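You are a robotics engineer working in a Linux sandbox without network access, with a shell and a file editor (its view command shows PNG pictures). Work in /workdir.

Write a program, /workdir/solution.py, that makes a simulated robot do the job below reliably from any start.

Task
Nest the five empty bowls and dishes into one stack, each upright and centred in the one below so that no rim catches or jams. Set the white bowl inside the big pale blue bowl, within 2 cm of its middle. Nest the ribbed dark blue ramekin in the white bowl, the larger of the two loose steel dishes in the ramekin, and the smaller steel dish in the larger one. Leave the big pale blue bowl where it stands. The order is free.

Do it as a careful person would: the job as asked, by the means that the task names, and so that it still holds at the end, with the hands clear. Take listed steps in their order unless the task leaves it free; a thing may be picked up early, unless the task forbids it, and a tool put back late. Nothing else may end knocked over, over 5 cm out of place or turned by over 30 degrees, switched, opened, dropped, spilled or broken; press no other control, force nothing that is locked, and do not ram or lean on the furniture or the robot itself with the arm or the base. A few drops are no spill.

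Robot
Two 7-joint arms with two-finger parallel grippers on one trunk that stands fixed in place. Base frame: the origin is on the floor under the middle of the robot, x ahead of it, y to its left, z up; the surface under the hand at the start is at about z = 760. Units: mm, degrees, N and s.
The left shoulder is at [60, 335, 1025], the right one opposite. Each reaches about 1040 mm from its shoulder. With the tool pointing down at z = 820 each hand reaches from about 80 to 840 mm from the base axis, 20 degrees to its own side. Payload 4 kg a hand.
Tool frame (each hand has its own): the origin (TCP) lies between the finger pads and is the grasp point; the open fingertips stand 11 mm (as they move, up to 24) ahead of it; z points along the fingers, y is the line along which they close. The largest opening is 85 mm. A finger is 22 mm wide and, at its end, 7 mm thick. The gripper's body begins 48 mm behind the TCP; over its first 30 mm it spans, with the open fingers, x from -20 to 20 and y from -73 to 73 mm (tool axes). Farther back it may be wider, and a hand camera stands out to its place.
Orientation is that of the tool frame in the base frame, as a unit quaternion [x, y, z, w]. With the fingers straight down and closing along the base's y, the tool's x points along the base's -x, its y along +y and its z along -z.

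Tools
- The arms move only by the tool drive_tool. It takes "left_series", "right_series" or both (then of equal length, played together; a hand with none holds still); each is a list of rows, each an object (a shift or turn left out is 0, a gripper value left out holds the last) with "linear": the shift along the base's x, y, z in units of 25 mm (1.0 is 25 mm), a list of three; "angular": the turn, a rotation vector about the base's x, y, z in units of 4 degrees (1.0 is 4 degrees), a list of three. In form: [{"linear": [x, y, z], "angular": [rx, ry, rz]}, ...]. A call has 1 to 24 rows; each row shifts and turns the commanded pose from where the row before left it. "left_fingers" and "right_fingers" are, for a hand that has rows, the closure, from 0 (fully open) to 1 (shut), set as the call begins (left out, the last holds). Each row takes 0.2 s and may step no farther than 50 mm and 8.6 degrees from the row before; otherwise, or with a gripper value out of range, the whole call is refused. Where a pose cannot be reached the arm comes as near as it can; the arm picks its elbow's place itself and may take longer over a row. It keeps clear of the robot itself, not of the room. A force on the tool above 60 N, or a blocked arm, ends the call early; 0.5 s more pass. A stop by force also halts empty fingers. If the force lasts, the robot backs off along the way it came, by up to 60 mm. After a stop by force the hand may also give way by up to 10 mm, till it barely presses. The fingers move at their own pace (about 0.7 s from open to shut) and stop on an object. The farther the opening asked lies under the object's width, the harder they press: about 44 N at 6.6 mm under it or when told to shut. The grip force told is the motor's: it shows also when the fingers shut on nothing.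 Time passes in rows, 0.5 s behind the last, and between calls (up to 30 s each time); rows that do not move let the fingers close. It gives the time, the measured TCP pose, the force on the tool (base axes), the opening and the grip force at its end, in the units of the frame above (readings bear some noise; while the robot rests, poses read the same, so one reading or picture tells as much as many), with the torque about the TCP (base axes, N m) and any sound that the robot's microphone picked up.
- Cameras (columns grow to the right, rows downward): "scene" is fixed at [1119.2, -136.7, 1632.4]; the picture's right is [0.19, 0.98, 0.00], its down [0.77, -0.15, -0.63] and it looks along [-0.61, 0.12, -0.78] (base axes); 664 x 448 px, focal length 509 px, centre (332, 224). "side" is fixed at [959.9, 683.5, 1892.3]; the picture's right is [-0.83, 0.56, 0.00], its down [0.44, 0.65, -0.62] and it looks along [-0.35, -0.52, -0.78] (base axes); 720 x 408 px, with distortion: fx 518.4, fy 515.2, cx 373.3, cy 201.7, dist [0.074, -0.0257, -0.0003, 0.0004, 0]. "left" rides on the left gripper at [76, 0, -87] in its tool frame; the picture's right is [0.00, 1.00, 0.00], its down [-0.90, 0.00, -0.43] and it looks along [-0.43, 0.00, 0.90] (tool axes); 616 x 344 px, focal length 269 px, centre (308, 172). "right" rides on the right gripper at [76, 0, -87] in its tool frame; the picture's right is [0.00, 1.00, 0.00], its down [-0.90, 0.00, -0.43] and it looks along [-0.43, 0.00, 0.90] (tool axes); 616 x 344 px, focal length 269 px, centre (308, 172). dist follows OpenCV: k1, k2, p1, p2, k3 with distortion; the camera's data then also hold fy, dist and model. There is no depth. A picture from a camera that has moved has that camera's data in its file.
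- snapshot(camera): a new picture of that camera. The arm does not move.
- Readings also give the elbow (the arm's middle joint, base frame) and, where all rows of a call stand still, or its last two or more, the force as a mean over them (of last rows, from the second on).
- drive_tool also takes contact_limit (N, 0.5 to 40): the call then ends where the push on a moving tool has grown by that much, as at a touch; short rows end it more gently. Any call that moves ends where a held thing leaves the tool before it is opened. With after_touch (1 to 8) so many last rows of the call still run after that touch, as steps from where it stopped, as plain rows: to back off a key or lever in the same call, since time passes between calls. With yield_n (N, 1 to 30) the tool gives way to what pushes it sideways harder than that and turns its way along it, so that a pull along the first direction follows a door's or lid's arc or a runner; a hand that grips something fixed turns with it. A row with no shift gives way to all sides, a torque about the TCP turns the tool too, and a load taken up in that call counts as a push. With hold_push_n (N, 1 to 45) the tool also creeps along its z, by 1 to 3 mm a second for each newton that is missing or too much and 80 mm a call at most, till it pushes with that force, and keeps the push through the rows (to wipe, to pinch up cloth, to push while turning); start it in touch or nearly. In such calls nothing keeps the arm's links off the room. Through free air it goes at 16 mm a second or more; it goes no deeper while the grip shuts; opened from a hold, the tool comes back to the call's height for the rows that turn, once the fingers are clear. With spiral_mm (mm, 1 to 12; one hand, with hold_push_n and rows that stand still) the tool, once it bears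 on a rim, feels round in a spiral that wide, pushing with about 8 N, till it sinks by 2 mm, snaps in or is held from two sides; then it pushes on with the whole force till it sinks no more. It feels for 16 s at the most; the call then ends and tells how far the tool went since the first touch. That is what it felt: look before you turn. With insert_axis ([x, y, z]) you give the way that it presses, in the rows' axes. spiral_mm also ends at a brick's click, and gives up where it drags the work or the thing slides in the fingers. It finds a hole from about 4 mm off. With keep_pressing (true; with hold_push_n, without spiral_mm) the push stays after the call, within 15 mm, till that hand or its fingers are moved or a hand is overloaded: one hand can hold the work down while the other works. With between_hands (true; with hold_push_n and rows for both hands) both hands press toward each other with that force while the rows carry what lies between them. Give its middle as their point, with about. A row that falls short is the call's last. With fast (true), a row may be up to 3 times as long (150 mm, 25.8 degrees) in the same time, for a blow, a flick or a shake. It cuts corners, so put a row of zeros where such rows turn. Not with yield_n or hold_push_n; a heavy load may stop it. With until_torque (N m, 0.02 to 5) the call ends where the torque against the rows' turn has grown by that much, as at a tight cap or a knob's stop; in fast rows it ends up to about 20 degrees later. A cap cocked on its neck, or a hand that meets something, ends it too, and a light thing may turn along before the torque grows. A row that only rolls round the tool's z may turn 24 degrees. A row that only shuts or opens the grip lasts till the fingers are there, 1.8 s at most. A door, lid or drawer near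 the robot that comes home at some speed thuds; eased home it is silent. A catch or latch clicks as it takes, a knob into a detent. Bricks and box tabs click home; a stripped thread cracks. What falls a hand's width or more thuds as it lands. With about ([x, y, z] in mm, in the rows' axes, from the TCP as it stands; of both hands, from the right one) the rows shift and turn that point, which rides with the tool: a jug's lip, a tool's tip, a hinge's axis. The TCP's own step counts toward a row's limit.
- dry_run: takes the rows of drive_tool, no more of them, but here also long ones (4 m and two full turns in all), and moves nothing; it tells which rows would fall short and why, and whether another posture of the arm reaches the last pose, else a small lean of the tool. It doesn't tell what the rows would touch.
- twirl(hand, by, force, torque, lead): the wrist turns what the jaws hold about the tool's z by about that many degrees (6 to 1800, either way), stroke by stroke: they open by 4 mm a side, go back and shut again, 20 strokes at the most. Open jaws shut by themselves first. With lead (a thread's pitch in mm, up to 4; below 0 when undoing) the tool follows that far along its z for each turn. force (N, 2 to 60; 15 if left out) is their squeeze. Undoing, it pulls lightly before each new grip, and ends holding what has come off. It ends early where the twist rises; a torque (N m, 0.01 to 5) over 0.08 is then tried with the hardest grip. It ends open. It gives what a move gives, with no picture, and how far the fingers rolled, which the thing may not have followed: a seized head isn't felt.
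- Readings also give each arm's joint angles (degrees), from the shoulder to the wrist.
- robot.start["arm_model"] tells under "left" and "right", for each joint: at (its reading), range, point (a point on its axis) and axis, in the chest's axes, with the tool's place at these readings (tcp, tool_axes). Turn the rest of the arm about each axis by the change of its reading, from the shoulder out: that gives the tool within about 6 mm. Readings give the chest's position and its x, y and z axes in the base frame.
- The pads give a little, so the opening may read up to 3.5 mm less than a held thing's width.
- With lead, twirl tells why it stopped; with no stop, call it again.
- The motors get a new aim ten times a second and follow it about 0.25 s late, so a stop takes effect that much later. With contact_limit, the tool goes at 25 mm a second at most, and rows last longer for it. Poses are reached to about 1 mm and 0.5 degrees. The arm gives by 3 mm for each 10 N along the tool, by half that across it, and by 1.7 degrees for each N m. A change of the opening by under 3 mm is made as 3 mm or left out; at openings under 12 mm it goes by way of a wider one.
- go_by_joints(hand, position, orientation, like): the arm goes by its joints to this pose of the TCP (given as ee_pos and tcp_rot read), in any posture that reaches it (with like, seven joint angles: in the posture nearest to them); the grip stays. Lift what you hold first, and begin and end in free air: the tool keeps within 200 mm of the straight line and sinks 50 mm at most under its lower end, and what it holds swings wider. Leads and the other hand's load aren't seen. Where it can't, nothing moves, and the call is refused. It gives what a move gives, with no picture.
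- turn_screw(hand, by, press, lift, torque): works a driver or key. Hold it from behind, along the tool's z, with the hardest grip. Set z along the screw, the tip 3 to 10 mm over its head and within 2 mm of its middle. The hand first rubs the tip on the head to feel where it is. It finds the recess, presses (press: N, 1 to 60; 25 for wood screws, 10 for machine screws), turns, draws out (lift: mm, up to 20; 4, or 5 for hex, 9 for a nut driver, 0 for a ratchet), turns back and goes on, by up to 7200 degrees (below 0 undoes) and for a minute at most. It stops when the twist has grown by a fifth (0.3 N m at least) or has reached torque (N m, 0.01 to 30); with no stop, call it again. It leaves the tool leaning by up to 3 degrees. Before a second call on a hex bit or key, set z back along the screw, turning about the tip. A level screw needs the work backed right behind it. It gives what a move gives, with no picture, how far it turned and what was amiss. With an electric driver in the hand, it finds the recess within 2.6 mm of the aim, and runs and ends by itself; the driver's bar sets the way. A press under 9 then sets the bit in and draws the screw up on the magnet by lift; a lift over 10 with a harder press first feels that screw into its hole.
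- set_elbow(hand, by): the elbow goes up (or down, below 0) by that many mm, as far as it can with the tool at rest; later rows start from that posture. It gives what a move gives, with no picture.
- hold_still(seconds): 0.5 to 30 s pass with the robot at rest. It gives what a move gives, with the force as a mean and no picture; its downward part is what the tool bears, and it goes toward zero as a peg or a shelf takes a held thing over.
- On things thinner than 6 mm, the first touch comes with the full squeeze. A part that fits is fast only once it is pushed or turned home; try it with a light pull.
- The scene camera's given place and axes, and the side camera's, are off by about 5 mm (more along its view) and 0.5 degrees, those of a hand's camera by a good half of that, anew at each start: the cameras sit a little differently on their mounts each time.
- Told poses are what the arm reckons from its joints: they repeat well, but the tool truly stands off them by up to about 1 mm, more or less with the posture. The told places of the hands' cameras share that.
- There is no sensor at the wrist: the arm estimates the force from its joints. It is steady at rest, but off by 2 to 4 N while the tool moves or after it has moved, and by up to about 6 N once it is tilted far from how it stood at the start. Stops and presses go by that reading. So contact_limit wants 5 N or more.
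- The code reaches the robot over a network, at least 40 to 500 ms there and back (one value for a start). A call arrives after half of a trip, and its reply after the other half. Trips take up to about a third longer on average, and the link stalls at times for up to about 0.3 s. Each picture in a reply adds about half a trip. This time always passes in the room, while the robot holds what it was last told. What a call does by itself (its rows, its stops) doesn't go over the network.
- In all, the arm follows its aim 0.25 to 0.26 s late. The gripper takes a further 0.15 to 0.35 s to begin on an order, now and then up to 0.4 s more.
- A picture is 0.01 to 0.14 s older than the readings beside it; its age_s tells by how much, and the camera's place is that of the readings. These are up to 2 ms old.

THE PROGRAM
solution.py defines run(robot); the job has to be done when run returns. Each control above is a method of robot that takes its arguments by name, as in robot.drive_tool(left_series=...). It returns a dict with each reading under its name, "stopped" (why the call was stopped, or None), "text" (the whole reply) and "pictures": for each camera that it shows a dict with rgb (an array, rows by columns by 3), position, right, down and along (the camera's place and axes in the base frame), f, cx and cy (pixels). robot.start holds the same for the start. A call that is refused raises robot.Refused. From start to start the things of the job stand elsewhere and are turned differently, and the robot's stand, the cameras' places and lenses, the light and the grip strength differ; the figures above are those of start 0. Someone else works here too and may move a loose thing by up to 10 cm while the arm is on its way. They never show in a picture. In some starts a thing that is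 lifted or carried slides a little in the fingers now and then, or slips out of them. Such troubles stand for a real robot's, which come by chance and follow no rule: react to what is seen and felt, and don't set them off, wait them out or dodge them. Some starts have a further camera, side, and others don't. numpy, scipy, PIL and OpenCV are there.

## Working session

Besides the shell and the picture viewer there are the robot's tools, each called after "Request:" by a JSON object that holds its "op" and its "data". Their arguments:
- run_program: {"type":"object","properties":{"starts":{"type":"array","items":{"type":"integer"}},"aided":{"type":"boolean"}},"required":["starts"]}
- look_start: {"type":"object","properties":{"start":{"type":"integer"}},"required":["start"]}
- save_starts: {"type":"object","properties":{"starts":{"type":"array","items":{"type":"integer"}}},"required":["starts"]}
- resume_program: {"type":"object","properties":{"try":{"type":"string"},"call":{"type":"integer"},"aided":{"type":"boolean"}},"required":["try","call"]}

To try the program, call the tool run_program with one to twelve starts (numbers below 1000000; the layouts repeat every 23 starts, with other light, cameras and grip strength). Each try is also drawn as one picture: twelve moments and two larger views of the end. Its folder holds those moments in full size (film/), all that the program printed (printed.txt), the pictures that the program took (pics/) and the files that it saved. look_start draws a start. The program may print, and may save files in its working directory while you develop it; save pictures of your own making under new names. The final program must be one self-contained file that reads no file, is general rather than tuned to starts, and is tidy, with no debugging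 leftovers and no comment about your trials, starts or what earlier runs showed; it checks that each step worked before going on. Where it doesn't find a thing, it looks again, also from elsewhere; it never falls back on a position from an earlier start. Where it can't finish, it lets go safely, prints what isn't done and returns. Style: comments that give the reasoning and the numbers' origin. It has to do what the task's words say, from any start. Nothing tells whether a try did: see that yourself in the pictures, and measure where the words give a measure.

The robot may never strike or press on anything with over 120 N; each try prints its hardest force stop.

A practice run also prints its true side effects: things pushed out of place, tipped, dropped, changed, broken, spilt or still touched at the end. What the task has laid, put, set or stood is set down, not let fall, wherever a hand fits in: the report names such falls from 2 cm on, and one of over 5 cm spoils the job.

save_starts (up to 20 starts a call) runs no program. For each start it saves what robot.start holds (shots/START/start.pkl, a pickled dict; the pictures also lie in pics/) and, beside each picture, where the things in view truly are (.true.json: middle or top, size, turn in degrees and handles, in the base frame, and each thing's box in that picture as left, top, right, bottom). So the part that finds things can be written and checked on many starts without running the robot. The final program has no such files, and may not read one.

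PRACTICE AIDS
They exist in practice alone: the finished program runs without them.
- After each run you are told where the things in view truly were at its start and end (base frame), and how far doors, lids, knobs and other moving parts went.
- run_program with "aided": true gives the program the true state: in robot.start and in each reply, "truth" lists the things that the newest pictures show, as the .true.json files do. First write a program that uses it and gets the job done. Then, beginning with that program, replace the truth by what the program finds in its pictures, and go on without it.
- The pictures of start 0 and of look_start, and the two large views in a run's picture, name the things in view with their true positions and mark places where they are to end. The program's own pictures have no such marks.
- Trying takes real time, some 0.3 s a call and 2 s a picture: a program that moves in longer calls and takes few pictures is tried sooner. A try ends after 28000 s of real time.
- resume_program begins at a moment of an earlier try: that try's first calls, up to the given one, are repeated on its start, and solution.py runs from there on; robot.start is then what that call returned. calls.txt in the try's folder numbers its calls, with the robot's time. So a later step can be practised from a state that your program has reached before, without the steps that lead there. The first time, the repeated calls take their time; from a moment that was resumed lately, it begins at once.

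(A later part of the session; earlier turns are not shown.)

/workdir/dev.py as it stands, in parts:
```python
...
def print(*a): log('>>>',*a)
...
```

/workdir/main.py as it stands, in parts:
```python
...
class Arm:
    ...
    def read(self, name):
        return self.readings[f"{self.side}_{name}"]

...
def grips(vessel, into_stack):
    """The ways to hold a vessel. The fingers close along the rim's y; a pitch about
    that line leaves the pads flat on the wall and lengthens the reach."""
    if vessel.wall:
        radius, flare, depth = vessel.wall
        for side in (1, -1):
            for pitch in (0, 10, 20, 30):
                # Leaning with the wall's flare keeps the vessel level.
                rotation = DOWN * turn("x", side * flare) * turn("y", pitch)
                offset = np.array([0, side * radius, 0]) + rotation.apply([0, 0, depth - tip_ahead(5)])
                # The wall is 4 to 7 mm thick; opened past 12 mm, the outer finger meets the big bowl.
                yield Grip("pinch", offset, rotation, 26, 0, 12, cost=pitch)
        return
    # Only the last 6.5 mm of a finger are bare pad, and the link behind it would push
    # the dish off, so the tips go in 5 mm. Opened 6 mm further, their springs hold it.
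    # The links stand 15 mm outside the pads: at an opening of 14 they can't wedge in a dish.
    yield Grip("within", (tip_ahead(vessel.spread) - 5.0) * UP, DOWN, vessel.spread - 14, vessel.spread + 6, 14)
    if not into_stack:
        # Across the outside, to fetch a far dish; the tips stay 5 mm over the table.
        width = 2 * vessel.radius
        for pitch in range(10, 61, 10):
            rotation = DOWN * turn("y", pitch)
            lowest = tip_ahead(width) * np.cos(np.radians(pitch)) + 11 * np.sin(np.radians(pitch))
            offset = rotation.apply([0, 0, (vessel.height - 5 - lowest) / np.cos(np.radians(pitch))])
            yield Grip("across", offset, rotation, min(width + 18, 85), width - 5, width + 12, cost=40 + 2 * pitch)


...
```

```bash
cd /workdir && ls runs | tail -15; d=$(ls -d runs/021_start2307* | head -1); ls $d; cat $d/printed.txt; sed -n 128,212p $d/calls.txt | cut -c1-260
```

```text
020_start15
020_start22
020_start3
021_start2300
021_start2301
021_start2302
021_start2303
021_start2304
021_start2305
021_start2306
021_start2307
021_start2308
021_start2309
021_start2310
021_start2311
calls.txt
film
film.png
pics
printed.txt
solution.py
The white bowl sits in the big pale blue bowl.
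The ramekin sits in the white bowl.
Setback with the larger steel dish: stopped in row 6 (left hand): the held thing left the tool; the commanded pose is now the measured one.
Setback with the larger steel dish: the larger steel dish is out of the left arm's reach.
Setback with the larger steel dish: stopped in row 7 (left hand): the held thing left the tool; the commanded pose is now the measured one.
The larger steel dish sits in the ramekin.
The smaller steel dish sits in the larger steel dish.
All five are nested.
128 223.8 s snapshot
129 226.8 s drive_tool
130 226.9 s snapshot
131 228.7 s drive_tool
132 228.8 s snapshot
133 233.5 s drive_tool
134 233.6 s snapshot
135 234.8 s drive_tool
136 236.4 s drive_tool
137 236.5 s snapshot
138 238.4 s drive_tool
139 238.5 s snapshot
140 243.2 s drive_tool
141 243.3 s snapshot
142 247.0 s drive_tool
143 247.1 s snapshot
144 247.2 s snapshot
145 252.8 s drive_tool
146 253.8 s drive_tool
147 253.9 s snapshot
148 256.2 s drive_tool
149 257.4 s drive_tool
150 259.2 s drive_tool
151 261.1 s drive_tool
152 262.3 s drive_tool
153 262.4 s snapshot
154 264.5 s drive_tool
155 266.2 s drive_tool
156 267.7 s drive_tool
157 268.9 s drive_tool
158 270.5 s drive_tool
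159 270.6 s snapshot
160 273.7 s drive_tool
161 273.8 s snapshot
162 278.4 s drive_tool
163 278.5 s snapshot
164 282.2 s drive_tool
165 282.3 s snapshot
166 282.5 s snapshot
167 288.3 s drive_tool
168 289.3 s drive_tool
169 289.4 s snapshot
170 291.9 s drive_tool
171 293.1 s drive_tool
172 295.1 s drive_tool
173 297.1 s drive_tool
174 297.2 s snapshot
175 300.1 s drive_tool
176 300.2 s snapshot
177 301.5 s drive_tool
178 304.9 s drive_tool
179 306.1 s drive_tool
180 307.3 s drive_tool
181 308.5 s drive_tool
182 309.7 s drive_tool
183 311.4 s drive_tool
184 313.2 s drive_tool
185 314.7 s drive_tool
186 317.1 s drive_tool
187 317.2 s snapshot
188 321.4 s drive_tool
189 321.5 s snapshot
190 325.6 s drive_tool
191 325.6 s snapshot
192 329.7 s drive_tool
193 329.8 s snapshot
194 332.6 s drive_tool
195 332.6 s snapshot
196 334.5 s drive_tool
197 334.6 s snapshot
198 339.2 s drive_tool
199 339.3 s snapshot
200 342.6 s drive_tool
201 342.7 s snapshot
202 345.0 s drive_tool
203 347.0 s drive_tool
204 349.0 s drive_tool
205 349.1 s snapshot
206 350.6 s drive_tool
207 350.7 s snapshot
208 354.0 s drive_tool
209 354.1 s snapshot
210 355.4 s drive_tool
211 359.8 s drive_tool
212 361.0 s drive_tool
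```

```bash
cd /workdir; cat dev.py; cat inj.py; cat short.py
```

```text
# ======================= DEV WRAPPER =======================
import pickle, traceback, sys, time as _time
_LOG=open('log.txt','w'); _P=[]; _S={'truth':{}, 't':0, 'n':0}
_NAMES=dict(zip([v.radius for v in STACK],['wash bowl','rice bowl','ramekin','weighing dish','small weighing dish']))
_H={'wash bowl':56,'rice bowl':46,'ramekin':46,'weighing dish':21,'small weighing dish':17}
def log(*a):
    _LOG.write('%5.1f #%d '%(_S['t'],_S['n'])+' '.join(str(x) for x in a)+'\n'); _LOG.flush()
def print(*a): log('>>>',*a)
def _truth(o):
    for t in o.get('truth') or []:
        if t['name'] in _H and 'centre' in t:
            old=_S['truth'].get(t['name'])
            _S['truth'][t['name']]=t
            if old and np.linalg.norm(np.array(old['centre'])-t['centre'])>3.5: log('   truth',t['name'],'->',t['centre'],'tilt',t['tilt'])
class _Rb:
    def __init__(s,r): s.r=r; s.start=r.start; s.Refused=r.Refused; s.st=dict(r.start); _truth(r.start)
    def drive_tool(s,**k):
        o=s.r.drive_tool(**k); _S['n']+=1; _S['t']=o['t']; s.st.update(o)
        if o['stopped']: log('STOP',o['stopped'])
        h='left' if 'left_series' in k else 'right'
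        if np.linalg.norm(o[h+'_contact_force'])>7: log('force',h,o[h+'_contact_force'],o[h+'_ee_pos'])
        return o
    def go_by_joints(s,**k):
        log('BYJOINTS from',s.st[k['hand']+'_joint angles']); o=s.r.go_by_joints(**k); _S['n']+=1; _S['t']=o['t']; s.st.update(o); log('BYJOINTS',o['stopped'],o[k['hand']+'_joint angles'],o[k['hand']+'_ee_pos']); return o
    def snapshot(s,camera):
        o=s.r.snapshot(camera=camera); _S['n']+=1; _truth(o)
        p=dict(o['pictures'][camera]); p['cam']=camera; p['truth']=o.get('truth'); p['st']={k:v for k,v in s.st.items() if k not in('pictures','truth','text','arm_model')}
        f=sys._getframe(1); names=[]
        while f and len(names)<5: names.append(f.f_code.co_name); f=f.f_back
        p['tag']='%d %s'%(len(_P),[n for n in names if n not in('view','look','<listcomp>')][0]); p['n']=_S['n']; p['file']='pics/%03d_%s.png'%(_S['n'],camera); p.pop('rgb')
        _P.append(p); return o
_find=find
def find(rim,views,look,scope,slack=None):
    t=_time.time(); r=_find(rim,views,look,scope,slack); n=_NAMES[rim.radius]; T=_S['truth'].get(n)
    e=''
    if T: e='err %s ttilt %s'%((r.centre-r.axis*_H[n]/2-T['centre']).round(1),T['tilt'])
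    log('  find',sys._getframe(1).f_code.co_name,n,'pic',len(_P)-1,'x%d'%len(views),'scope',scope[0],'sup %.2f'%r.support,'c',r.centre.round(1),'tilt %.1f'%r.tilt,e)
    _P and _P[-1].setdefault('finds',[]).append(dict(n=n,nv=len(views),centre=r.centre,frame=r.frame,radius=r.radius,sup=r.support,mount=views[0].mount,c0=rim.centre,f0=rim.frame,look=look.__name__,scope=scope,slack=slack,who=sys._getframe(1).f_code.co_name))
    return r
def _wrap(cls,name,show):
    f=getattr(cls,name)
    def g(s,*a,**k):
        r=f(s,*a,**k); log(name,show(s,r,*a,**k)); return r
    setattr(cls,name,g)
_wrap(Arm,'step_down',lambda s,r,*a:'z %.1f F %s w %s'%(s.pose.position[2],s.read('contact_force'),s.read('width')))
_wrap(Arm,'settle',lambda s,r,g:(s.pose.position-g.position).round(1))
_wrap(Arm,'set_fingers',lambda s,r,w:'%s -> %s g %s F %s z %.1f roll %d stretch %d'%(w,s.read('width'),s.read('grip_force'),s.read('contact_force'),s.pose.position[2],s.roll,s.stretch(s.pose)))
_wrap(Job,'check_hold',lambda s,r:'%s %s %s'%(s.load[2].kind,s.load[2].offset.round(1),(DOWN.inv()*s.load[2].rotation).as_rotvec(degrees=True).round(1)))
_wrap(Job,'spot_on_table',lambda s,r,arm,*a:'%s mount %s'%(arm.side,None if arm.mount is None else arm.mount.round(1)))
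_run=run
def run(robot):
    try: _run(_Rb(robot))
    except Exception: log(traceback.format_exc()); raise
    finally:
        pickle.dump(_P,open('meta.pkl','wb'))
        log('END',{n:(t['centre'],t['tilt']) for n,t in _S['truth'].items()})

# ======================= FAULT INJECTION (practice only) =======================
_J={}
_PLANS={
 (573,-69):[('drop',WHITE,75),('drop',RAMEKIN,0)],
 (623,-52):[('belief',WHITE),('belief',RAMEKIN),('belief',LARGE),('belief',SMALL)],
 (563,-134):[('survey',SMALL),('survey',WHITE),('noside',)],
 (595,117):[('drop',WHITE,20),('strict',)],
 (560,-24):[('unseen',WHITE),('unseen',LARGE),('drop',RAMEKIN,40)],
 (566,19):[('drop',WHITE,50),('drop',RAMEKIN,50)],
 (632,-49):[('drop',WHITE,35),('drop',RAMEKIN,75)],
 (605,-115):[('drop',RAMEKIN,25),('drop',LARGE,12),('drop',WHITE,160)],
}
_init=Job.__init__
def _i(s,robot):
    c=_S['truth']['wash bowl']['centre']; _J['plan']=list(_PLANS.get((int(c[0]),int(c[1])),[])); _J['job']=s
    if ('noside',) in _J['plan']: robot.start['pictures'].pop('side',None)
    if ('strict',) in _J['plan']: object.__setattr__(WHITE,'off_centre',9.0)
    _init(s,robot)
Job.__init__=_i
_survey=Job.survey
def _sv(s):
    _survey(s)
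    for k,p in enumerate(_J['plan']):
        if p[0]=='survey': s.rims[p[1]]=standing(p[1],(830,-50) if k==0 else (760,-420)); log('>>> Set INJECT survey',p[1].name)
Job.survey=_sv
_pick=Job.pick_up
def _pk(s,arm,vessel,*a):
    _pick(s,arm,vessel,*a)
    if ('belief',vessel) in _J['plan']:
        _J['plan'].remove(('belief',vessel)); d=unit((s.rims[vessel].centre-s.rims[BIG].centre)*[1,1,0]); d=turn('z',[0,30,-60,70,-20][STACK.index(vessel)]).apply(d)
        for v in s.nested: s.rims[v]=replace(s.rims[v],centre=s.rims[v].centre+70*d)
        log('>>> Set INJECT belief',(70*d).round())
Job.pick_up=_pk
_go=Arm.go
def _g(s,*goals,**k):
    j=_J['job']
    if j.load and k.get('speed')==90:
        _,v,grip,_=j.load
        for p in _J['plan']:
            if p[0]=='drop' and p[1] is v:
                near=[i for i,g in enumerate(goals) if apart(grip.rim(g,v).centre,j.rims[BIG].centre)<=p[2]+3]
                if near:
                    _J['plan'].remove(p); _go(s,*goals[:near[0]+1],**k); log('>>> Set INJECT drop',v.name,p[2])
                    s.set_fingers(14); s.set_fingers(grip.holding)
                    if grip.kind!='within': raise Setback('the held thing left the tool')
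                    goals=goals[near[0]:]; break
    _go(s,*goals,**k)
Arm.go=_g

_ins=Job.in_stack
def _is(s,vessel,views):
    if ('unseen',vessel) in _J['plan'] and sys._getframe(1).f_code.co_name=='inspect':
        _J['plan'].remove(('unseen',vessel)); log('>>> Set INJECT unseen',vessel.name); return False
    return _ins(s,vessel,views)
Job.in_stack=_is

Arm.REACH = 660.0
_wrap(Job,'way_to',lambda s,r,g:'tip %.1f'%r[1].tilt)
```

```bash
cd /workdir && ls runs/021_start2307/pics | sed -n 30,140p | tr '\n' ' '; echo; cat runs/021_start2307/pics/138_left.json; echo; grep -l across runs/*/log.txt; for f in $(grep -l across runs/01[0-9]*/log.txt runs/02*/log.txt); do echo == $f; grep -B1 -A3 across $f | grep -E "set_fingers|across|STOP" | cut -c1-170 | head -8; done
```

```text
035_left.png 053_left.json 053_left.png 056_left.json 056_left.png 059_left.json 059_left.png 061_left.json 061_left.png 065_right.json 065_right.png 068_right.json 068_right.png 070_right.json 070_right.png 073_right.json 073_right.png 075_right.json 075_right.png 078_right.json 078_right.png 080_right.json 080_right.png 083_right.json 083_right.png 091_right.json 091_right.png 094_right.json 094_right.png 096_right.json 096_right.png 110_right.json 110_right.png 113_right.json 113_right.png 115_right.json 115_right.png 117_right.json 117_right.png 121_left.json 121_left.png 124_left.json 124_left.png 126_left.json 126_left.png 128_scene.json 128_scene.png 129_side.json 129_side.png 132_left.json 132_left.png 138_left.json 138_left.png 141_left.json 141_left.png 148_left.json 148_left.png 150_left.json 150_left.png 153_left.json 153_left.png 155_left.json 155_left.png 157_left.json 157_left.png 159_left.json 159_left.png 162_left.json 162_left.png 165_left.json 165_left.png 167_left.json 167_left.png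 169_left.json 169_left.png 172_scene.json 172_scene.png 173_side.json 173_side.png 176_left.json 176_left.png 183_left.json 183_left.png 189_left.json 189_left.png 191_left.json 191_left.png 194_left.json 194_left.png 196_scene.json 196_scene.png 197_side.json 197_side.png 200_left.json 200_left.png 205_left.json 205_left.png 208_left.json 208_left.png 220_left.json 220_left.png 222_left.json 222_left.png 224_left.json 224_left.png 227_left.json 227_left.png 229_left.json 229_left.png 231_left.json 231_left.png 
{"position": [849.7, 255.0, 929.2], "right": [-0.0017, -1.0, 0.0038], "down": [-0.995, 0.002, 0.0999], "along": [-0.0999, -0.0036, -0.995], "f": 268.9, "cx": 308.0, "cy": 172.0, "age_s": 0.031}
runs/010_start15/log.txt
runs/010_start21/log.txt
runs/011_start21/log.txt
runs/011_start7/log.txt
runs/012_start21/log.txt
runs/012_start7/log.txt
runs/013_start21/log.txt
runs/013_start30/log.txt
runs/013_start38/log.txt
runs/013_start44/log.txt
runs/019_start113/log.txt
runs/019_start122/log.txt
runs/020_start13/log.txt
runs/020_start15/log.txt
== runs/010_start15/log.txt
299.6 #169 check_hold across [4.4 0.1 6.5] [-0.2 40.  -0.1]
307.1 #172 check_hold across [ 4.9 -0.1  6.7] [-0.2 39.8 -0.1]
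== runs/010_start21/log.txt
183.4 #101 check_hold across [ 4.8 -0.4  6.4] [ 0.2 39.2  0.1]
186.7 #103 check_hold across [ 4.9 -0.3  6.4] [ 0.4 39.1  0.1]
== runs/011_start21/log.txt
215.5 #120 check_hold across [ 3.4 -0.4  5.4] [ 0.8 38.8  0.3]
218.8 #122 check_hold across [ 3.4 -0.6  5.3] [ 1.  37.8  0.4]
334.8 #195 check_hold across [11.5 -0.3  9. ] [ 0.2 51.8  0.1]
343.5 #198 check_hold across [10.5 -0.4  9.4] [ 0.7 51.7  0.4]
== runs/011_start7/log.txt
230.9 #126 check_hold across [3.1 0.1 5.6] [ 0.1 30.   0. ]
239.7 #129 check_hold across [3.5 0.6 4.7] [-0.  28.7 -0. ]
== runs/012_start21/log.txt
194.3 #109 check_hold across [ 4.7 -0.7  4.4] [ 0.6 52.5  0.3]
197.9 #111 check_hold across [ 4.6 -0.7  3.5] [ 0.9 53.6  0.4]
== runs/012_start7/log.txt
230.0 #125 check_hold across [3.9 0.1 5.5] [-0.3 41.4 -0.1]
233.8 #127 check_hold across [4.6 0.2 4.8] [-0.5 42.9 -0.2]
== runs/013_start21/log.txt
234.6 #134 check_hold across [ 3.7 -0.3  4.5] [ 0.6 29.9  0.2]
238.3 #136 check_hold across [ 4.2 -0.5  3.7] [ 0.6 30.2  0.2]
== runs/013_start30/log.txt
218.9 #114 check_hold across [ 1.8 -0.3  4.2] [ 0.4 22.3  0.1]
222.1 #116 check_hold across [ 2.7 -0.2  4.8] [ 0.5 23.7  0.1]
== runs/013_start38/log.txt
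192.2 #113 check_hold across [1.7 0.4 4.4] [ 0.6 22.4  0.1]
194.3 #115 check_hold across [1.6 0.6 4.1] [ 1.4 22.   0.3]
200.6 #118 check_hold across [1.8 0.2 2.9] [ 1.4 19.4  0.3]
== runs/013_start44/log.txt
216.1 #109 check_hold across [2.1 0.6 4.3] [-1.  29.7 -0.3]
220.6 #111 check_hold across [3.3 0.5 4.2] [-1.  31.9 -0.3]
== runs/019_start113/log.txt
226.9 #113 check_hold across [1.9 0.2 5.3] [ 0.2 29.7  0.1]
231.1 #115 check_hold across [3.4 0.2 4.9] [ 0.2 32.4  0. ]
== runs/019_start122/log.txt
201.3 #111 check_hold across [ 2.1 -0.2  4.7] [ 0.4 22.3  0.1]
204.6 #113 check_hold across [ 2.7 -0.2  5.3] [ 0.5 24.1  0.1]
== runs/020_start13/log.txt
287.8 #153 check_hold across [ 0.6  0.1 10.9] [ 1.  11.4  0.1]
290.2 #155 check_hold across [ 0.9  0.1 11. ] [ 1.1 11.9  0.1]
295.6 #157 check_hold across [ 1.1 -0.2 10.6] [ 1.3 12.2  0.1]
== runs/020_start15/log.txt
202.8 #114 check_hold across [3.1 0.1 4.2] [ 0.5 30.6  0.1]
204.9 #116 check_hold across [2.8 0.3 4.5] [ 0.7 30.   0.2]
211.5 #119 check_hold across [1.2 0.2 3.4] [ 2.  28.4  0.6]
337.1 #191 check_hold across [ 1.7  0.3 10.3] [ 0.9 11.6  0.1]
340.1 #193 check_hold across [ 1.7  0.3 10.5] [ 1.1 11.9  0.1]
```

View /workdir/runs/021_start2307/film.png

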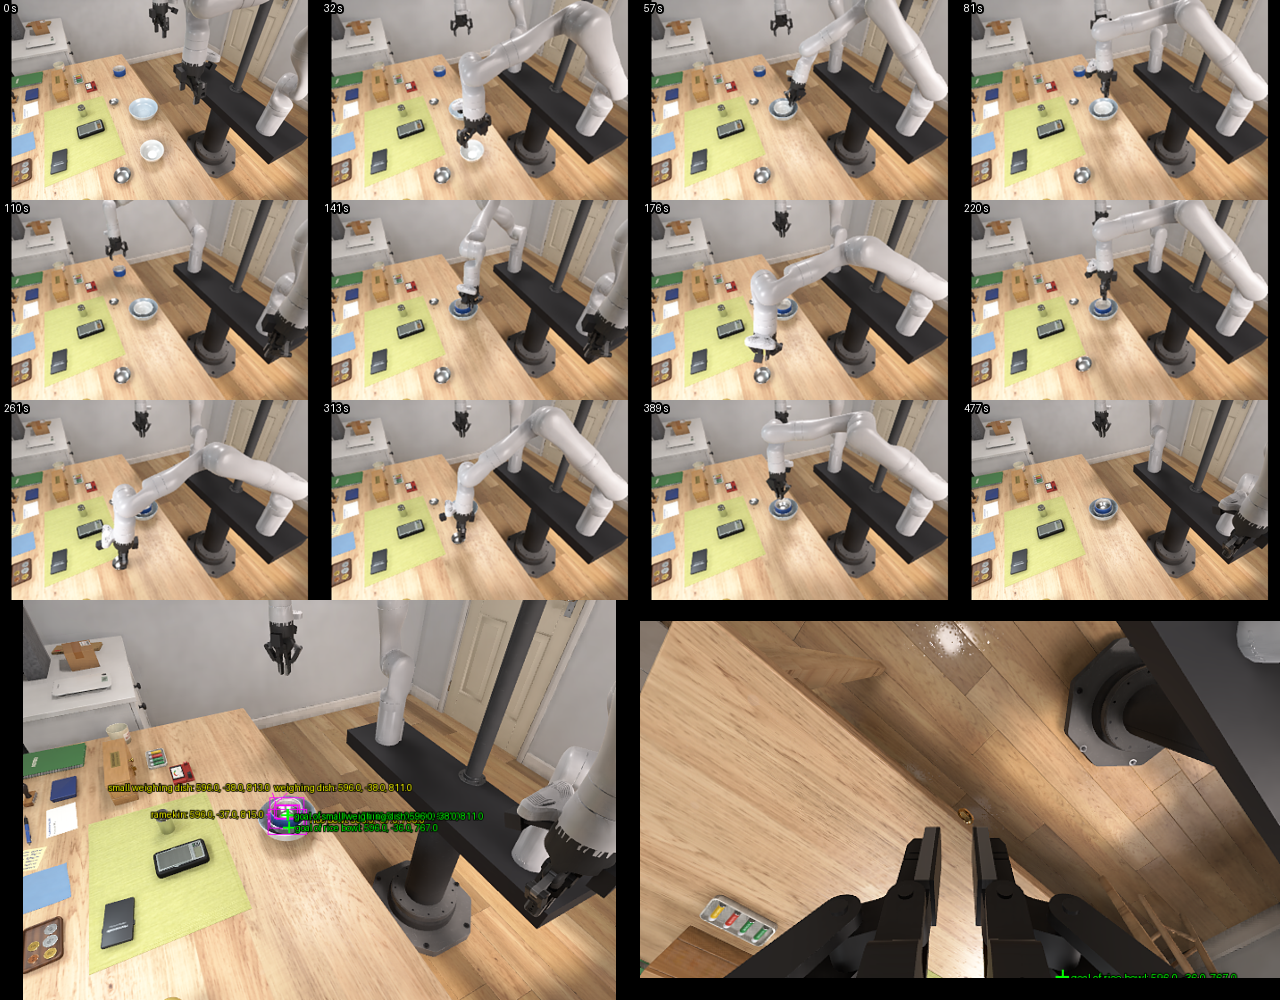

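```bash
cd /workdir && grep -h -E "set_fingers (62\.4|50\.6)" runs/0*/log.txt | cut -c1-150; cat main.py dev.py > solution.py
```

```text
213.6 #118 set_fingers 62.400000000000006 -> 67.2 g 18.4 F [-2.2, 0.7, 0.3] z 785.6 roll 185 stretch 674
332.9 #193 set_fingers 50.6 -> 54.0 g 18.2 F [0.7, 2.7, 0.1] z 786.2 roll 171 stretch 321
228.8 #124 set_fingers 62.400000000000006 -> 67.5 g 19.8 F [0.6, 0.2, 2.6] z 786.0 roll 185 stretch 596
192.3 #107 set_fingers 62.400000000000006 -> 67.2 g 18.8 F [-1.7, 1.2, 2.5] z 785.4 roll 185 stretch 636
227.9 #123 set_fingers 62.400000000000006 -> 67.5 g 20.1 F [0.6, 0.0, 1.4] z 785.5 roll 186 stretch 629
232.6 #132 set_fingers 62.400000000000006 -> 67.2 g 16.4 F [-0.4, 1.2, 0.0] z 785.7 roll 185 stretch 717
216.7 #112 set_fingers 62.400000000000006 -> 67.6 g 17.1 F [-0.3, 1.9, -0.6] z 784.6 roll 186 stretch 649
190.2 #111 set_fingers 62.400000000000006 -> 67.3 g 20.1 F [-1.0, -0.1, -1.0] z 785.5 roll 179 stretch 603
213.9 #107 set_fingers 62.400000000000006 -> 67.2 g 17.3 F [-0.6, -1.3, 3.2] z 785.6 roll 185 stretch 720
224.8 #111 set_fingers 62.400000000000006 -> 67.2 g 19.4 F [-0.6, -1.7, 0.4] z 785.8 roll 185 stretch 719
199.1 #109 set_fingers 62.400000000000006 -> 67.6 g 20.3 F [1.3, 1.3, 1.0] z 784.8 roll 186 stretch 648
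285.7 #151 set_fingers 50.6 -> 55.7 g 17.5 F [-0.4, -1.6, 1.4] z 787.0 roll 181 stretch 601
200.8 #112 set_fingers 62.400000000000006 -> 67.2 g 17.5 F [0.2, -0.9, 0.0] z 785.7 roll 179 stretch 555
335.0 #189 set_fingers 50.6 -> 55.3 g 17.2 F [1.7, -0.6, -1.8] z 786.6 roll 181 stretch 620
```

Request:
{"op": "run_program", "data": {"starts": [2307], "aided": true}}

```text
start 2307: the program ran to its end; ended at 378 s after 218 calls; force stops 0; side effects: none; picture: runs/022_start2307/film.png
truly, at the start (base frame, mm): rice bowl middle [660.0, 217.0, 783.0], turned -83.0 degrees; wash bowl top [596.0, -36.0, 767.0], turned -70.0 degrees; ramekin middle [596.0, -496.0, 783.0], turned -84.0 degrees; weighing dish middle [809.0, 255.0, 771.0], turned -57.0 degrees; small weighing dish middle [720.0, -200.0, 768.0], turned -90.0 degrees; wash bowl middle [596.0, -36.0, 788.0], turned -70.0 degrees
truly, at the end (base frame, mm): rice bowl middle [596.0, -37.0, 790.0], turned -99.0 degrees; wash bowl top [596.0, -36.0, 767.0], turned -70.0 degrees; ramekin middle [596.0, -37.0, 815.0], turned -40.0 degrees; weighing dish middle [596.0, -38.0, 811.0], turned -71.0 degrees; small weighing dish middle [595.0, -37.0, 813.0], turned -75.0 degrees
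truly, parts that move: tare key slides from 0 (shut) to 1 (open) mm: -0 at the start, -0 to -0 on the way, -0 at the end; mode key slides from 0 (shut) to 1 (open) mm: -0 at the start, -0 to -0 on the way, -0 at the end; power key slides from 0 (shut) to 1 (open) mm: -0 at the start, -0 to -0 on the way, -0 at the end; tester slider slides from 0 (shut) to 20 (open) mm: 0 at the start, 0 to 0 on the way, 0 at the end; left work table drawer slides from 0 (shut) to 661 (open) mm: 0 at the start, 0 to 0 on the way, 0 at the end; case hook turns from 0 (shut) to 70 (open) degrees: 0 at the start, 0 to 0 on the way, 0 at the end; weight case lid turns from 0 (shut) to 92 (open) degrees: -0 at the start, -0 to -0 on the way, -0 at the end
```

```bash
cd /workdir && cp main.py solution.py; grep -E ">>>|STOP|check_hold|set_fingers|truth" runs/022_start2307/log.txt | cut -c1-200
```

```text
 39.1 #19 set_fingers 0 -> 6.0 g 28.4 F [-0.6, -0.2, 1.7] z 814.8 roll 118 stretch 495
 41.1 #21    truth rice bowl -> [660.0, 216.0, 819.0] tilt 0
 41.1 #21   find check_hold rice bowl pic 8 x1 scope 8 sup 0.77 c [660.3 217.1 841.2] tilt 0.6 err [ 0.1  1.2 -0.8] ttilt 0
 41.1 #21 check_hold pinch [-0.  52.5  8.8] [17.2  0.5 -0.1]
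 43.3 #23    truth rice bowl -> [638.0, 133.0, 819.0] tilt 0
 43.3 #23   find check_hold rice bowl pic 9 x1 scope 8 sup 0.78 c [638.7 133.7 841.6] tilt 0.1 err [ 0.7  0.7 -0.4] ttilt 0
 43.3 #23 check_hold pinch [ 0.1 52.5  8.8] [17.3  0.5 -0.1]
 46.7 #25    truth rice bowl -> [596.0, -37.0, 852.0] tilt 1
 46.7 #25   find check_hold rice bowl pic 10 x1 scope 8 sup 0.78 c [596.6 -36.8 874.9] tilt 0.3 err [ 0.7  0.3 -0.1] ttilt 1
 46.7 #25 check_hold pinch [ 0.6 52.5  8.3] [17.4  0.6 -0.1]
 65.1 #36 set_fingers 12 -> 12.0 g 0.0 F [-1.0, -1.3, 0.2] z 820.2 roll 127 stretch 543
 70.2 #40    truth rice bowl -> [596.0, -37.0, 790.0] tilt 0
 81.4 #46 >>> The white bowl sits in the big pale blue bowl.
121.6 #67 set_fingers 0 -> 6.9 g 29.1 F [0.9, 1.0, 1.5] z 812.9 roll 192 stretch 551
123.6 #69    truth ramekin -> [596.0, -497.0, 819.0] tilt 0
123.6 #69   find check_hold ramekin pic 23 x1 scope 8 sup 0.82 c [ 595.6 -497.3  844. ] tilt 0.8 err [-0.1 -0.3  2. ] ttilt 0
123.6 #69 check_hold pinch [ -0.9 -42.5   5. ] [-4.3 -0.7 -0. ]
128.2 #71    truth ramekin -> [596.0, -200.0, 817.0] tilt 1
128.2 #71   find check_hold ramekin pic 24 x1 scope 8 sup 0.81 c [ 595.9 -200.6  841.2] tilt 0.5 err [-0.2 -0.4  1.2] ttilt 1
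128.2 #71 check_hold pinch [ -1.1 -42.7   4.8] [-4.4 -1.  -0. ]
131.6 #73    truth ramekin -> [597.0, -37.0, 850.0] tilt 1
131.6 #73   find check_hold ramekin pic 25 x1 scope 8 sup 0.86 c [596.8 -37.4 874.5] tilt 0.5 err [-0.2 -0.6  1.5] ttilt 1
131.6 #73 check_hold pinch [ -1.4 -42.6   5. ] [-4.3 -0.8 -0. ]
144.2 #81 set_fingers 12 -> 12.4 g 0.0 F [-0.7, -1.0, 2.2] z 843.7 roll 192 stretch 617
149.0 #85    truth ramekin -> [597.0, -37.0, 815.0] tilt 1
161.4 #91 >>> The ramekin sits in the white bowl.
193.8 #109 set_fingers 62.400000000000006 -> 67.6 g 17.1 F [-1.6, -1.1, -1.3] z 785.6 roll 185 stretch 647
195.8 #111    truth weighing dish -> [809.0, 254.0, 805.0] tilt 0
195.8 #111   find check_hold weighing dish pic 36 x1 scope 6 sup 0.92 c [808.5 254.6 815.4] tilt 1.7 err [-0.8  0.6 -0.1] ttilt 0
195.8 #111 check_hold across [1.8 0.1 4.9] [ 0.2 21.9  0. ]
199.2 #113    truth weighing dish -> [686.0, 115.0, 807.0] tilt 2
199.2 #113   find check_hold weighing dish pic 37 x1 scope 6 sup 0.88 c [685.4 115.7 816.8] tilt 0.5 err [-0.7  0.7 -0.7] ttilt 2
199.2 #113 check_hold across [2.  0.5 4.9] [ 0.5 22.4  0.1]
211.7 #121 set_fingers 79.4 -> 79.6 g 0.0 F [-0.8, -0.2, -1.2] z 783.9 roll 199 stretch 552
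217.2 #125    truth weighing dish -> [685.0, 113.0, 771.0] tilt 0
250.7 #144 set_fingers 50.0 -> 50.8 g 0.0 F [-0.7, 0.1, 0.8] z 797.9 roll 184 stretch 667
252.7 #146    truth weighing dish -> [685.0, 113.0, 809.0] tilt 2
252.7 #146   find check_hold weighing dish pic 46 x1 scope 3 sup 0.87 c [685.4 113.9 818.7] tilt 3.6 err [-0.3  0.8 -0.8] ttilt 2
252.7 #146 check_hold within [ 1.   0.6 16.1] [0.9 3.6 0. ]
256.5 #148    truth weighing dish -> [597.0, -38.0, 863.0] tilt 2
256.5 #148   find check_hold weighing dish pic 47 x1 scope 3 sup 0.66 c [597.2 -37.4 873.4] tilt 0.5 err [ 0.2  0.7 -0.1] ttilt 2
256.5 #148 check_hold within [ 1.   0.7 16.2] [1.  3.5 0. ]
274.1 #159 set_fingers 14 -> 13.6 g 0.0 F [-0.2, -1.5, 0.9] z 839.3 roll 184 stretch 645
278.9 #163    truth weighing dish -> [596.0, -38.0, 811.0] tilt 1
291.5 #169 >>> The larger steel dish sits in the ramekin.
331.6 #190 set_fingers 38.0 -> 38.9 g 0.0 F [0.0, -1.5, 1.4] z 795.1 roll 183 stretch 678
333.6 #192    truth small weighing dish -> [720.0, -201.0, 806.0] tilt 1
333.6 #192   find check_hold small weighing dish pic 60 x1 scope 3 sup 0.76 c [ 720.  -201.   814.5] tilt 0.3 err [-0. -0. -0.] ttilt 1
333.6 #192 check_hold within [-0.1 -0.2 17.5] [0.1 0.6 0. ]
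335.6 #194    truth small weighing dish -> [684.0, -154.0, 804.0] tilt 1
335.6 #194   find check_hold small weighing dish pic 61 x1 scope 3 sup 0.80 c [ 684.2 -154.4  812.2] tilt 0.8 err [ 0.1 -0.5 -0.3] ttilt 1
335.6 #194 check_hold within [ 0.2 -0.5 17.9] [ 0.1  1.4 -0. ]
339.0 #196    truth small weighing dish -> [596.0, -39.0, 862.0] tilt 2
339.0 #196   find check_hold small weighing dish pic 62 x1 scope 3 sup 0.75 c [595.7 -39.3 870.1] tilt 0.6 err [-0.3 -0.2 -0.4] ttilt 2
339.0 #196 check_hold within [ 0.3 -0.8 18.1] [-0.6  1.2 -0. ]
356.1 #207 set_fingers 14 -> 14.0 g 0.1 F [1.3, 0.3, 0.4] z 840.9 roll 180 stretch 617
360.9 #211    truth small weighing dish -> [595.0, -37.0, 813.0] tilt 1
373.7 #217 >>> The smaller steel dish sits in the larger steel dish.
377.7 #218 >>> All five are nested.
```

```bash
cd /workdir && python3 - <<'E'
s=open('main.py').read()
old="""        # Across the outside, to fetch a far dish; the tips stay 5 mm over the table.
"""
new="""        # Across the outside, to fetch a far dish; the tips stay 5 mm over the table. The pads
        # meet only the lip, so they get the full squeeze, which begins 6.6 mm under its width.
"""
assert s.count(old)==1
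s=s.replace(old,new)
old="min(width + 18, 85), width - 5, width + 12"
assert s.count(old)==1
s=s.replace(old,"min(width + 18, 85), width - 8, width + 12")
open('main.py','w').write(s)
E
cat main.py dev.py > solution.py; python3 -c "print([(n,n%23) for n in (2330,2321,2315,2353,2344,2376)])"
```

```text
[(2330, 7), (2321, 21), (2315, 15), (2353, 7), (2344, 21), (2376, 7)]
```

Request:
{"op": "run_program", "data": {"starts": [2330,2321,2315,2353,2344,2376], "aided": true}}

```text
start 2330: the program ran to its end; ended at 433 s after 219 calls; force stops 0; side effects: none; picture: runs/023_start2330/film.png
truly, at the start (base frame, mm): rice bowl middle [660.0, 217.0, 783.0], turned -83.0 degrees; wash bowl top [596.0, -36.0, 767.0], turned -70.0 degrees; ramekin middle [596.0, -496.0, 783.0], turned -84.0 degrees; weighing dish middle [809.0, 255.0, 771.0], turned -57.0 degrees; small weighing dish middle [720.0, -200.0, 768.0], turned -90.0 degrees; wash bowl middle [596.0, -36.0, 788.0], turned -70.0 degrees; tester slider middle [794.0, -387.0, 777.0], slid to 0.0 (shut 0.0, open 20.0)
truly, at the end (base frame, mm): rice bowl middle [595.0, -37.0, 790.0], turned -99.0 degrees; wash bowl top [595.0, -36.0, 767.0], turned -70.0 degrees; ramekin middle [595.0, -37.0, 815.0], turned -40.0 degrees; weighing dish middle [596.0, -37.0, 811.0], turned -87.0 degrees; small weighing dish middle [596.0, -38.0, 812.0], turned -76.0 degrees
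truly, parts that move: tester slider slides from 0 (shut) to 20 (open) mm: 0 at the start, 0 to 0 on the way, 0 at the end; tare key slides from 0 (shut) to 1 (open) mm: -0 at the start, -0 to -0 on the way, -0 at the end; mode key slides from 0 (shut) to 1 (open) mm: -0 at the start, -0 to -0 on the way, -0 at the end; power key slides from 0 (shut) to 1 (open) mm: -0 at the start, -0 to -0 on the way, -0 at the end; case hook turns from 0 (shut) to 70 (open) degrees: 0 at the start, 0 to 0 on the way, 0 at the end; weight case lid turns from 0 (shut) to 92 (open) degrees: -0 at the start, -0 to -0 on the way, -0 at the end; right balance pan turns from 0 (shut) to 8 (open) degrees: 0 at the start, 0 to 0 on the way, 0 at the end

start 2321: the program ran to its end; ended at 422 s after 240 calls; force stops 0; side effects: none; picture: runs/023_start2321/film.png
truly, at the start (base frame, mm): rice bowl middle [708.0, 428.0, 783.0], turned 22.0 degrees; wash bowl top [664.0, 131.0, 767.0], turned 37.0 degrees; ramekin middle [740.0, -330.0, 783.0], turned -18.0 degrees; weighing dish middle [932.0, 254.0, 771.0], turned 97.0 degrees; small weighing dish middle [618.0, -254.0, 768.0], turned -44.0 degrees; wash bowl middle [664.0, 131.0, 788.0], turned 37.0 degrees
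truly, at the end (base frame, mm): rice bowl middle [663.0, 130.0, 790.0], turned -10.0 degrees; wash bowl top [664.0, 131.0, 767.0], turned 37.0 degrees; ramekin middle [663.0, 130.0, 815.0], turned -7.0 degrees; weighing dish middle [665.0, 129.0, 811.0], turned 82.0 degrees; small weighing dish middle [665.0, 129.0, 813.0], turned -30.0 degrees
truly, parts that move: left work table drawer slides from 0 (shut) to 661 (open) mm: 0 at the start, 0 to 0 on the way, 0 at the end; tare key slides from 0 (shut) to 1 (open) mm: -0 at the start, -0 to -0 on the way, -0 at the end; mode key slides from 0 (shut) to 1 (open) mm: -0 at the start, -0 to -0 on the way, -0 at the end; power key slides from 0 (shut) to 1 (open) mm: -0 at the start, -0 to -0 on the way, -0 at the end; tester slider slides from 0 (shut) to 20 (open) mm: 0 at the start, 0 to 0 on the way, 0 at the end; case hook turns from 0 (shut) to 70 (open) degrees: 0 at the start, 0 to 0 on the way, 0 at the end; weight case lid turns from 0 (shut) to 92 (open) degrees: -0 at the start, -0 to -0 on the way, -0 at the end; tester needle turns from -44 (shut) to 46 (open) degrees: -44 at the start, -44 to -44 on the way, -44 at the end

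start 2315: the program ran to its end; ended at 387 s after 224 calls; force stops 0; side effects: none; picture: runs/023_start2315/film.png
truly, at the start (base frame, mm): rice bowl middle [688.0, 293.0, 783.0], turned -89.0 degrees; wash bowl top [674.0, -49.0, 767.0], turned 50.0 degrees; ramekin middle [596.0, -317.0, 783.0], turned -131.0 degrees; weighing dish middle [748.0, 155.0, 771.0], turned -52.0 degrees; small weighing dish middle [732.0, -348.0, 768.0], turned -98.0 degrees; wash bowl middle [674.0, -49.0, 788.0], turned 50.0 degrees
truly, at the end (base frame, mm): rice bowl middle [674.0, -49.0, 790.0], turned -104.0 degrees; ramekin middle [674.0, -49.0, 815.0], turned -70.0 degrees; weighing dish middle [674.0, -48.0, 811.0], turned -82.0 degrees; small weighing dish middle [674.0, -49.0, 813.0], turned -97.0 degrees
truly, parts that move: tare key slides from 0 (shut) to 1 (open) mm: -0 at the start, -0 to -0 on the way, -0 at the end; mode key slides from 0 (shut) to 1 (open) mm: -0 at the start, -0 to -0 on the way, -0 at the end; power key slides from 0 (shut) to 1 (open) mm: -0 at the start, -0 to -0 on the way, -0 at the end; tester slider slides from 0 (shut) to 20 (open) mm: 0 at the start, 0 to 0 on the way, 0 at the end; left work table drawer slides from 0 (shut) to 661 (open) mm: 0 at the start, 0 to 0 on the way, 0 at the end; case hook turns from 0 (shut) to 70 (open) degrees: 0 at the start, 0 to 0 on the way, 0 at the end; weight case lid turns from 0 (shut) to 92 (open) degrees: -0 at the start, -0 to -0 on the way, -0 at the end; tester needle turns from -44 (shut) to 46 (open) degrees: -44 at the start, -44 to -44 on the way, -44 at the end

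start 2353: the program ran to its end; ended at 388 s after 219 calls; force stops 0; side effects: none; picture: runs/023_start2353/film.png
truly, at the start (base frame, mm): rice bowl middle [660.0, 217.0, 783.0], turned -83.0 degrees; wash bowl top [596.0, -36.0, 767.0], turned -70.0 degrees; ramekin middle [596.0, -496.0, 783.0], turned -84.0 degrees; weighing dish middle [809.0, 255.0, 771.0], turned -57.0 degrees; small weighing dish middle [720.0, -200.0, 768.0], turned -90.0 degrees; wash bowl middle [596.0, -36.0, 788.0], turned -70.0 degrees
truly, at the end (base frame, mm): rice bowl middle [596.0, -39.0, 790.0], turned -98.0 degrees; wash bowl top [596.0, -36.0, 767.0], turned -70.0 degrees; ramekin middle [596.0, -39.0, 815.0], turned -40.0 degrees; weighing dish middle [596.0, -39.0, 810.0], turned -70.0 degrees; small weighing dish middle [597.0, -39.0, 812.0], turned -74.0 degrees
truly, parts that move: tare key slides from 0 (shut) to 1 (open) mm: -0 at the start, -0 to -0 on the way, -0 at the end; mode key slides from 0 (shut) to 1 (open) mm: -0 at the start, -0 to -0 on the way, -0 at the end; power key slides from 0 (shut) to 1 (open) mm: -0 at the start, -0 to -0 on the way, -0 at the end; tester slider slides from 0 (shut) to 20 (open) mm: 0 at the start, 0 to 0 on the way, 0 at the end; left work table drawer slides from 0 (shut) to 661 (open) mm: 0 at the start, 0 to 0 on the way, 0 at the end; case hook turns from 0 (shut) to 70 (open) degrees: 0 at the start, 0 to 0 on the way, 0 at the end; weight case lid turns from 0 (shut) to 92 (open) degrees: -0 at the start, -0 to -0 on the way, -0 at the end; right balance pan turns from 0 (shut) to 8 (open) degrees: 0 at the start, 0 to 0 on the way, 0 at the end

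start 2344: the program ran to its end; ended at 489 s after 268 calls; force stops 0; side effects: none; picture: runs/023_start2344/film.png
truly, at the start (base frame, mm): rice bowl middle [708.0, 428.0, 783.0], turned 22.0 degrees; wash bowl top [664.0, 131.0, 767.0], turned 37.0 degrees; ramekin middle [740.0, -330.0, 783.0], turned -18.0 degrees; weighing dish middle [932.0, 254.0, 771.0], turned 97.0 degrees; small weighing dish middle [618.0, -254.0, 768.0], turned -44.0 degrees; wash bowl middle [664.0, 131.0, 788.0], turned 37.0 degrees
truly, at the end (base frame, mm): rice bowl middle [664.0, 130.0, 790.0], turned -10.0 degrees; wash bowl top [664.0, 131.0, 767.0], turned 37.0 degrees; ramekin middle [664.0, 130.0, 816.0], turned -9.0 degrees; weighing dish middle [664.0, 130.0, 811.0], turned 82.0 degrees; small weighing dish middle [664.0, 130.0, 813.0], turned -15.0 degrees
truly, parts that move: tare key slides from 0 (shut) to 1 (open) mm: -0 at the start, -0 to -0 on the way, -0 at the end; mode key slides from 0 (shut) to 1 (open) mm: -0 at the start, -0 to -0 on the way, -0 at the end; power key slides from 0 (shut) to 1 (open) mm: -0 at the start, -0 to -0 on the way, -0 at the end; left work table drawer slides from 0 (shut) to 661 (open) mm: 0 at the start, 0 to 0 on the way, 0 at the end; tester slider slides from 0 (shut) to 20 (open) mm: 0 at the start, 0 to 0 on the way, 0 at the end; case hook turns from 0 (shut) to 70 (open) degrees: 0 at the start, 0 to 0 on the way, 0 at the end; weight case lid turns from 0 (shut) to 92 (open) degrees: -0 at the start, -0 to -0 on the way, -0 at the end; tester needle turns from -44 (shut) to 46 (open) degrees: -44 at the start, -44 to -44 on the way, -44 at the end

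start 2376: the program ran to its end; ended at 391 s after 216 calls; force stops 0; side effects: none; picture: runs/023_start2376/film.png
truly, at the start (base frame, mm): rice bowl middle [660.0, 217.0, 783.0], turned -83.0 degrees; wash bowl top [596.0, -36.0, 767.0], turned -70.0 degrees; ramekin middle [596.0, -496.0, 783.0], turned -84.0 degrees; weighing dish middle [809.0, 255.0, 771.0], turned -57.0 degrees; small weighing dish middle [720.0, -200.0, 768.0], turned -90.0 degrees; wash bowl middle [596.0, -36.0, 788.0], turned -70.0 degrees; tester slider middle [795.0, -387.0, 777.0], slid to 0.0 (shut 0.0, open 20.0)
truly, at the end (base frame, mm): rice bowl middle [596.0, -37.0, 790.0], turned -99.0 degrees; wash bowl top [596.0, -36.0, 767.0], turned -70.0 degrees; ramekin middle [595.0, -37.0, 816.0], turned -32.0 degrees; weighing dish middle [593.0, -33.0, 811.0], turned -11.0 degrees; small weighing dish middle [593.0, -34.0, 813.0], turned -75.0 degrees
truly, parts that move: tester slider slides from 0 (shut) to 20 (open) mm: 0 at the start, 0 to 0 on the way, 0 at the end; tare key slides from 0 (shut) to 1 (open) mm: -0 at the start, -0 to -0 on the way, -0 at the end; mode key slides from 0 (shut) to 1 (open) mm: -0 at the start, -0 to -0 on the way, -0 at the end; power key slides from 0 (shut) to 1 (open) mm: -0 at the start, -0 to -0 on the way, -0 at the end; left work table drawer slides from 0 (shut) to 661 (open) mm: 0 at the start, 0 to 0 on the way, 0 at the end; weight case lid turns from 0 (shut) to 92 (open) degrees: -0 at the start, -0 to -0 on the way, -0 at the end; case hook turns from 0 (shut) to 70 (open) degrees: 0 at the start, 0 to 0 on the way, 0 at the end; right balance pan turns from 0 (shut) to 8 (open) degrees: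 0 at the start, 0 to 0 on the way, 0 at the end
```

```bash
cd /workdir && cp main.py solution.py; for d in runs/023_*; do echo == $d; grep -E ">>> (Setback|Not)|STOP|across|set_fingers (59|47)|force" $d/log.txt | cut -c1-170; done
```

```text
== runs/023_start2315
197.0 #111 set_fingers 59.400000000000006 -> 67.2 g 42.1 F [-1.5, -1.8, 1.6] z 785.5 roll 179 stretch 606
199.0 #113 check_hold across [ 2.4 -0.1  4.5] [ 1.2 21.5  0.2]
201.2 #115 check_hold across [2.3 0.  4.2] [ 1.8 21.4  0.3]
206.8 #117 check_hold across [2.  0.3 3. ] [ 1.  18.4  0.2]
== runs/023_start2321
191.1 #103 set_fingers 59.400000000000006 -> 67.2 g 36.4 F [-2.0, -1.5, 0.1] z 785.9 roll 185 stretch 718
193.1 #105 check_hold across [ 2.2 -0.3  5.1] [ 0.1 27.8  0. ]
197.0 #107 check_hold across [ 2.9 -0.3  4.7] [-0.3 29.1 -0.1]
== runs/023_start2330
220.0 #108 set_fingers 59.400000000000006 -> 67.7 g 35.4 F [-0.7, 1.3, -0.6] z 785.2 roll 186 stretch 648
222.2 #110 check_hold across [1.8 0.1 5.5] [ 0.5 22.5  0.1]
225.8 #112 check_hold across [2.8 0.3 6.4] [ 0.6 24.7  0.1]
== runs/023_start2344
122.2 #62 >>> Setback with the ramekin: the ramekin has been moved.
245.9 #128 set_fingers 59.400000000000006 -> 67.1 g 29.7 F [-0.8, 0.1, -1.5] z 785.4 roll 185 stretch 719
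247.9 #130 check_hold across [ 2.  -0.4  4.6] [ 0.3 28.7  0.1]
251.9 #132 check_hold across [ 3.1 -0.6  3.5] [ 0.4 29.9  0.1]
== runs/023_start2353
198.4 #108 set_fingers 59.400000000000006 -> 67.6 g 20.3 F [-1.8, -1.8, -0.2] z 785.3 roll 186 stretch 649
200.4 #110 check_hold across [ 1.8 -0.   4.5] [ 0.3 21.7  0. ]
203.3 #112 check_hold across [1.6 0.2 4.9] [ 0.6 22.8  0.1]
== runs/023_start2376
201.6 #108 set_fingers 59.400000000000006 -> 67.7 g 19.3 F [-0.4, -0.3, 1.2] z 785.5 roll 186 stretch 648
203.7 #110 check_hold across [ 2.8 -0.2  4.9] [ 0.2 22.9  0. ]
206.8 #112 check_hold across [ 3.2 -0.2  5.6] [ 0.4 24.7  0.1]
```

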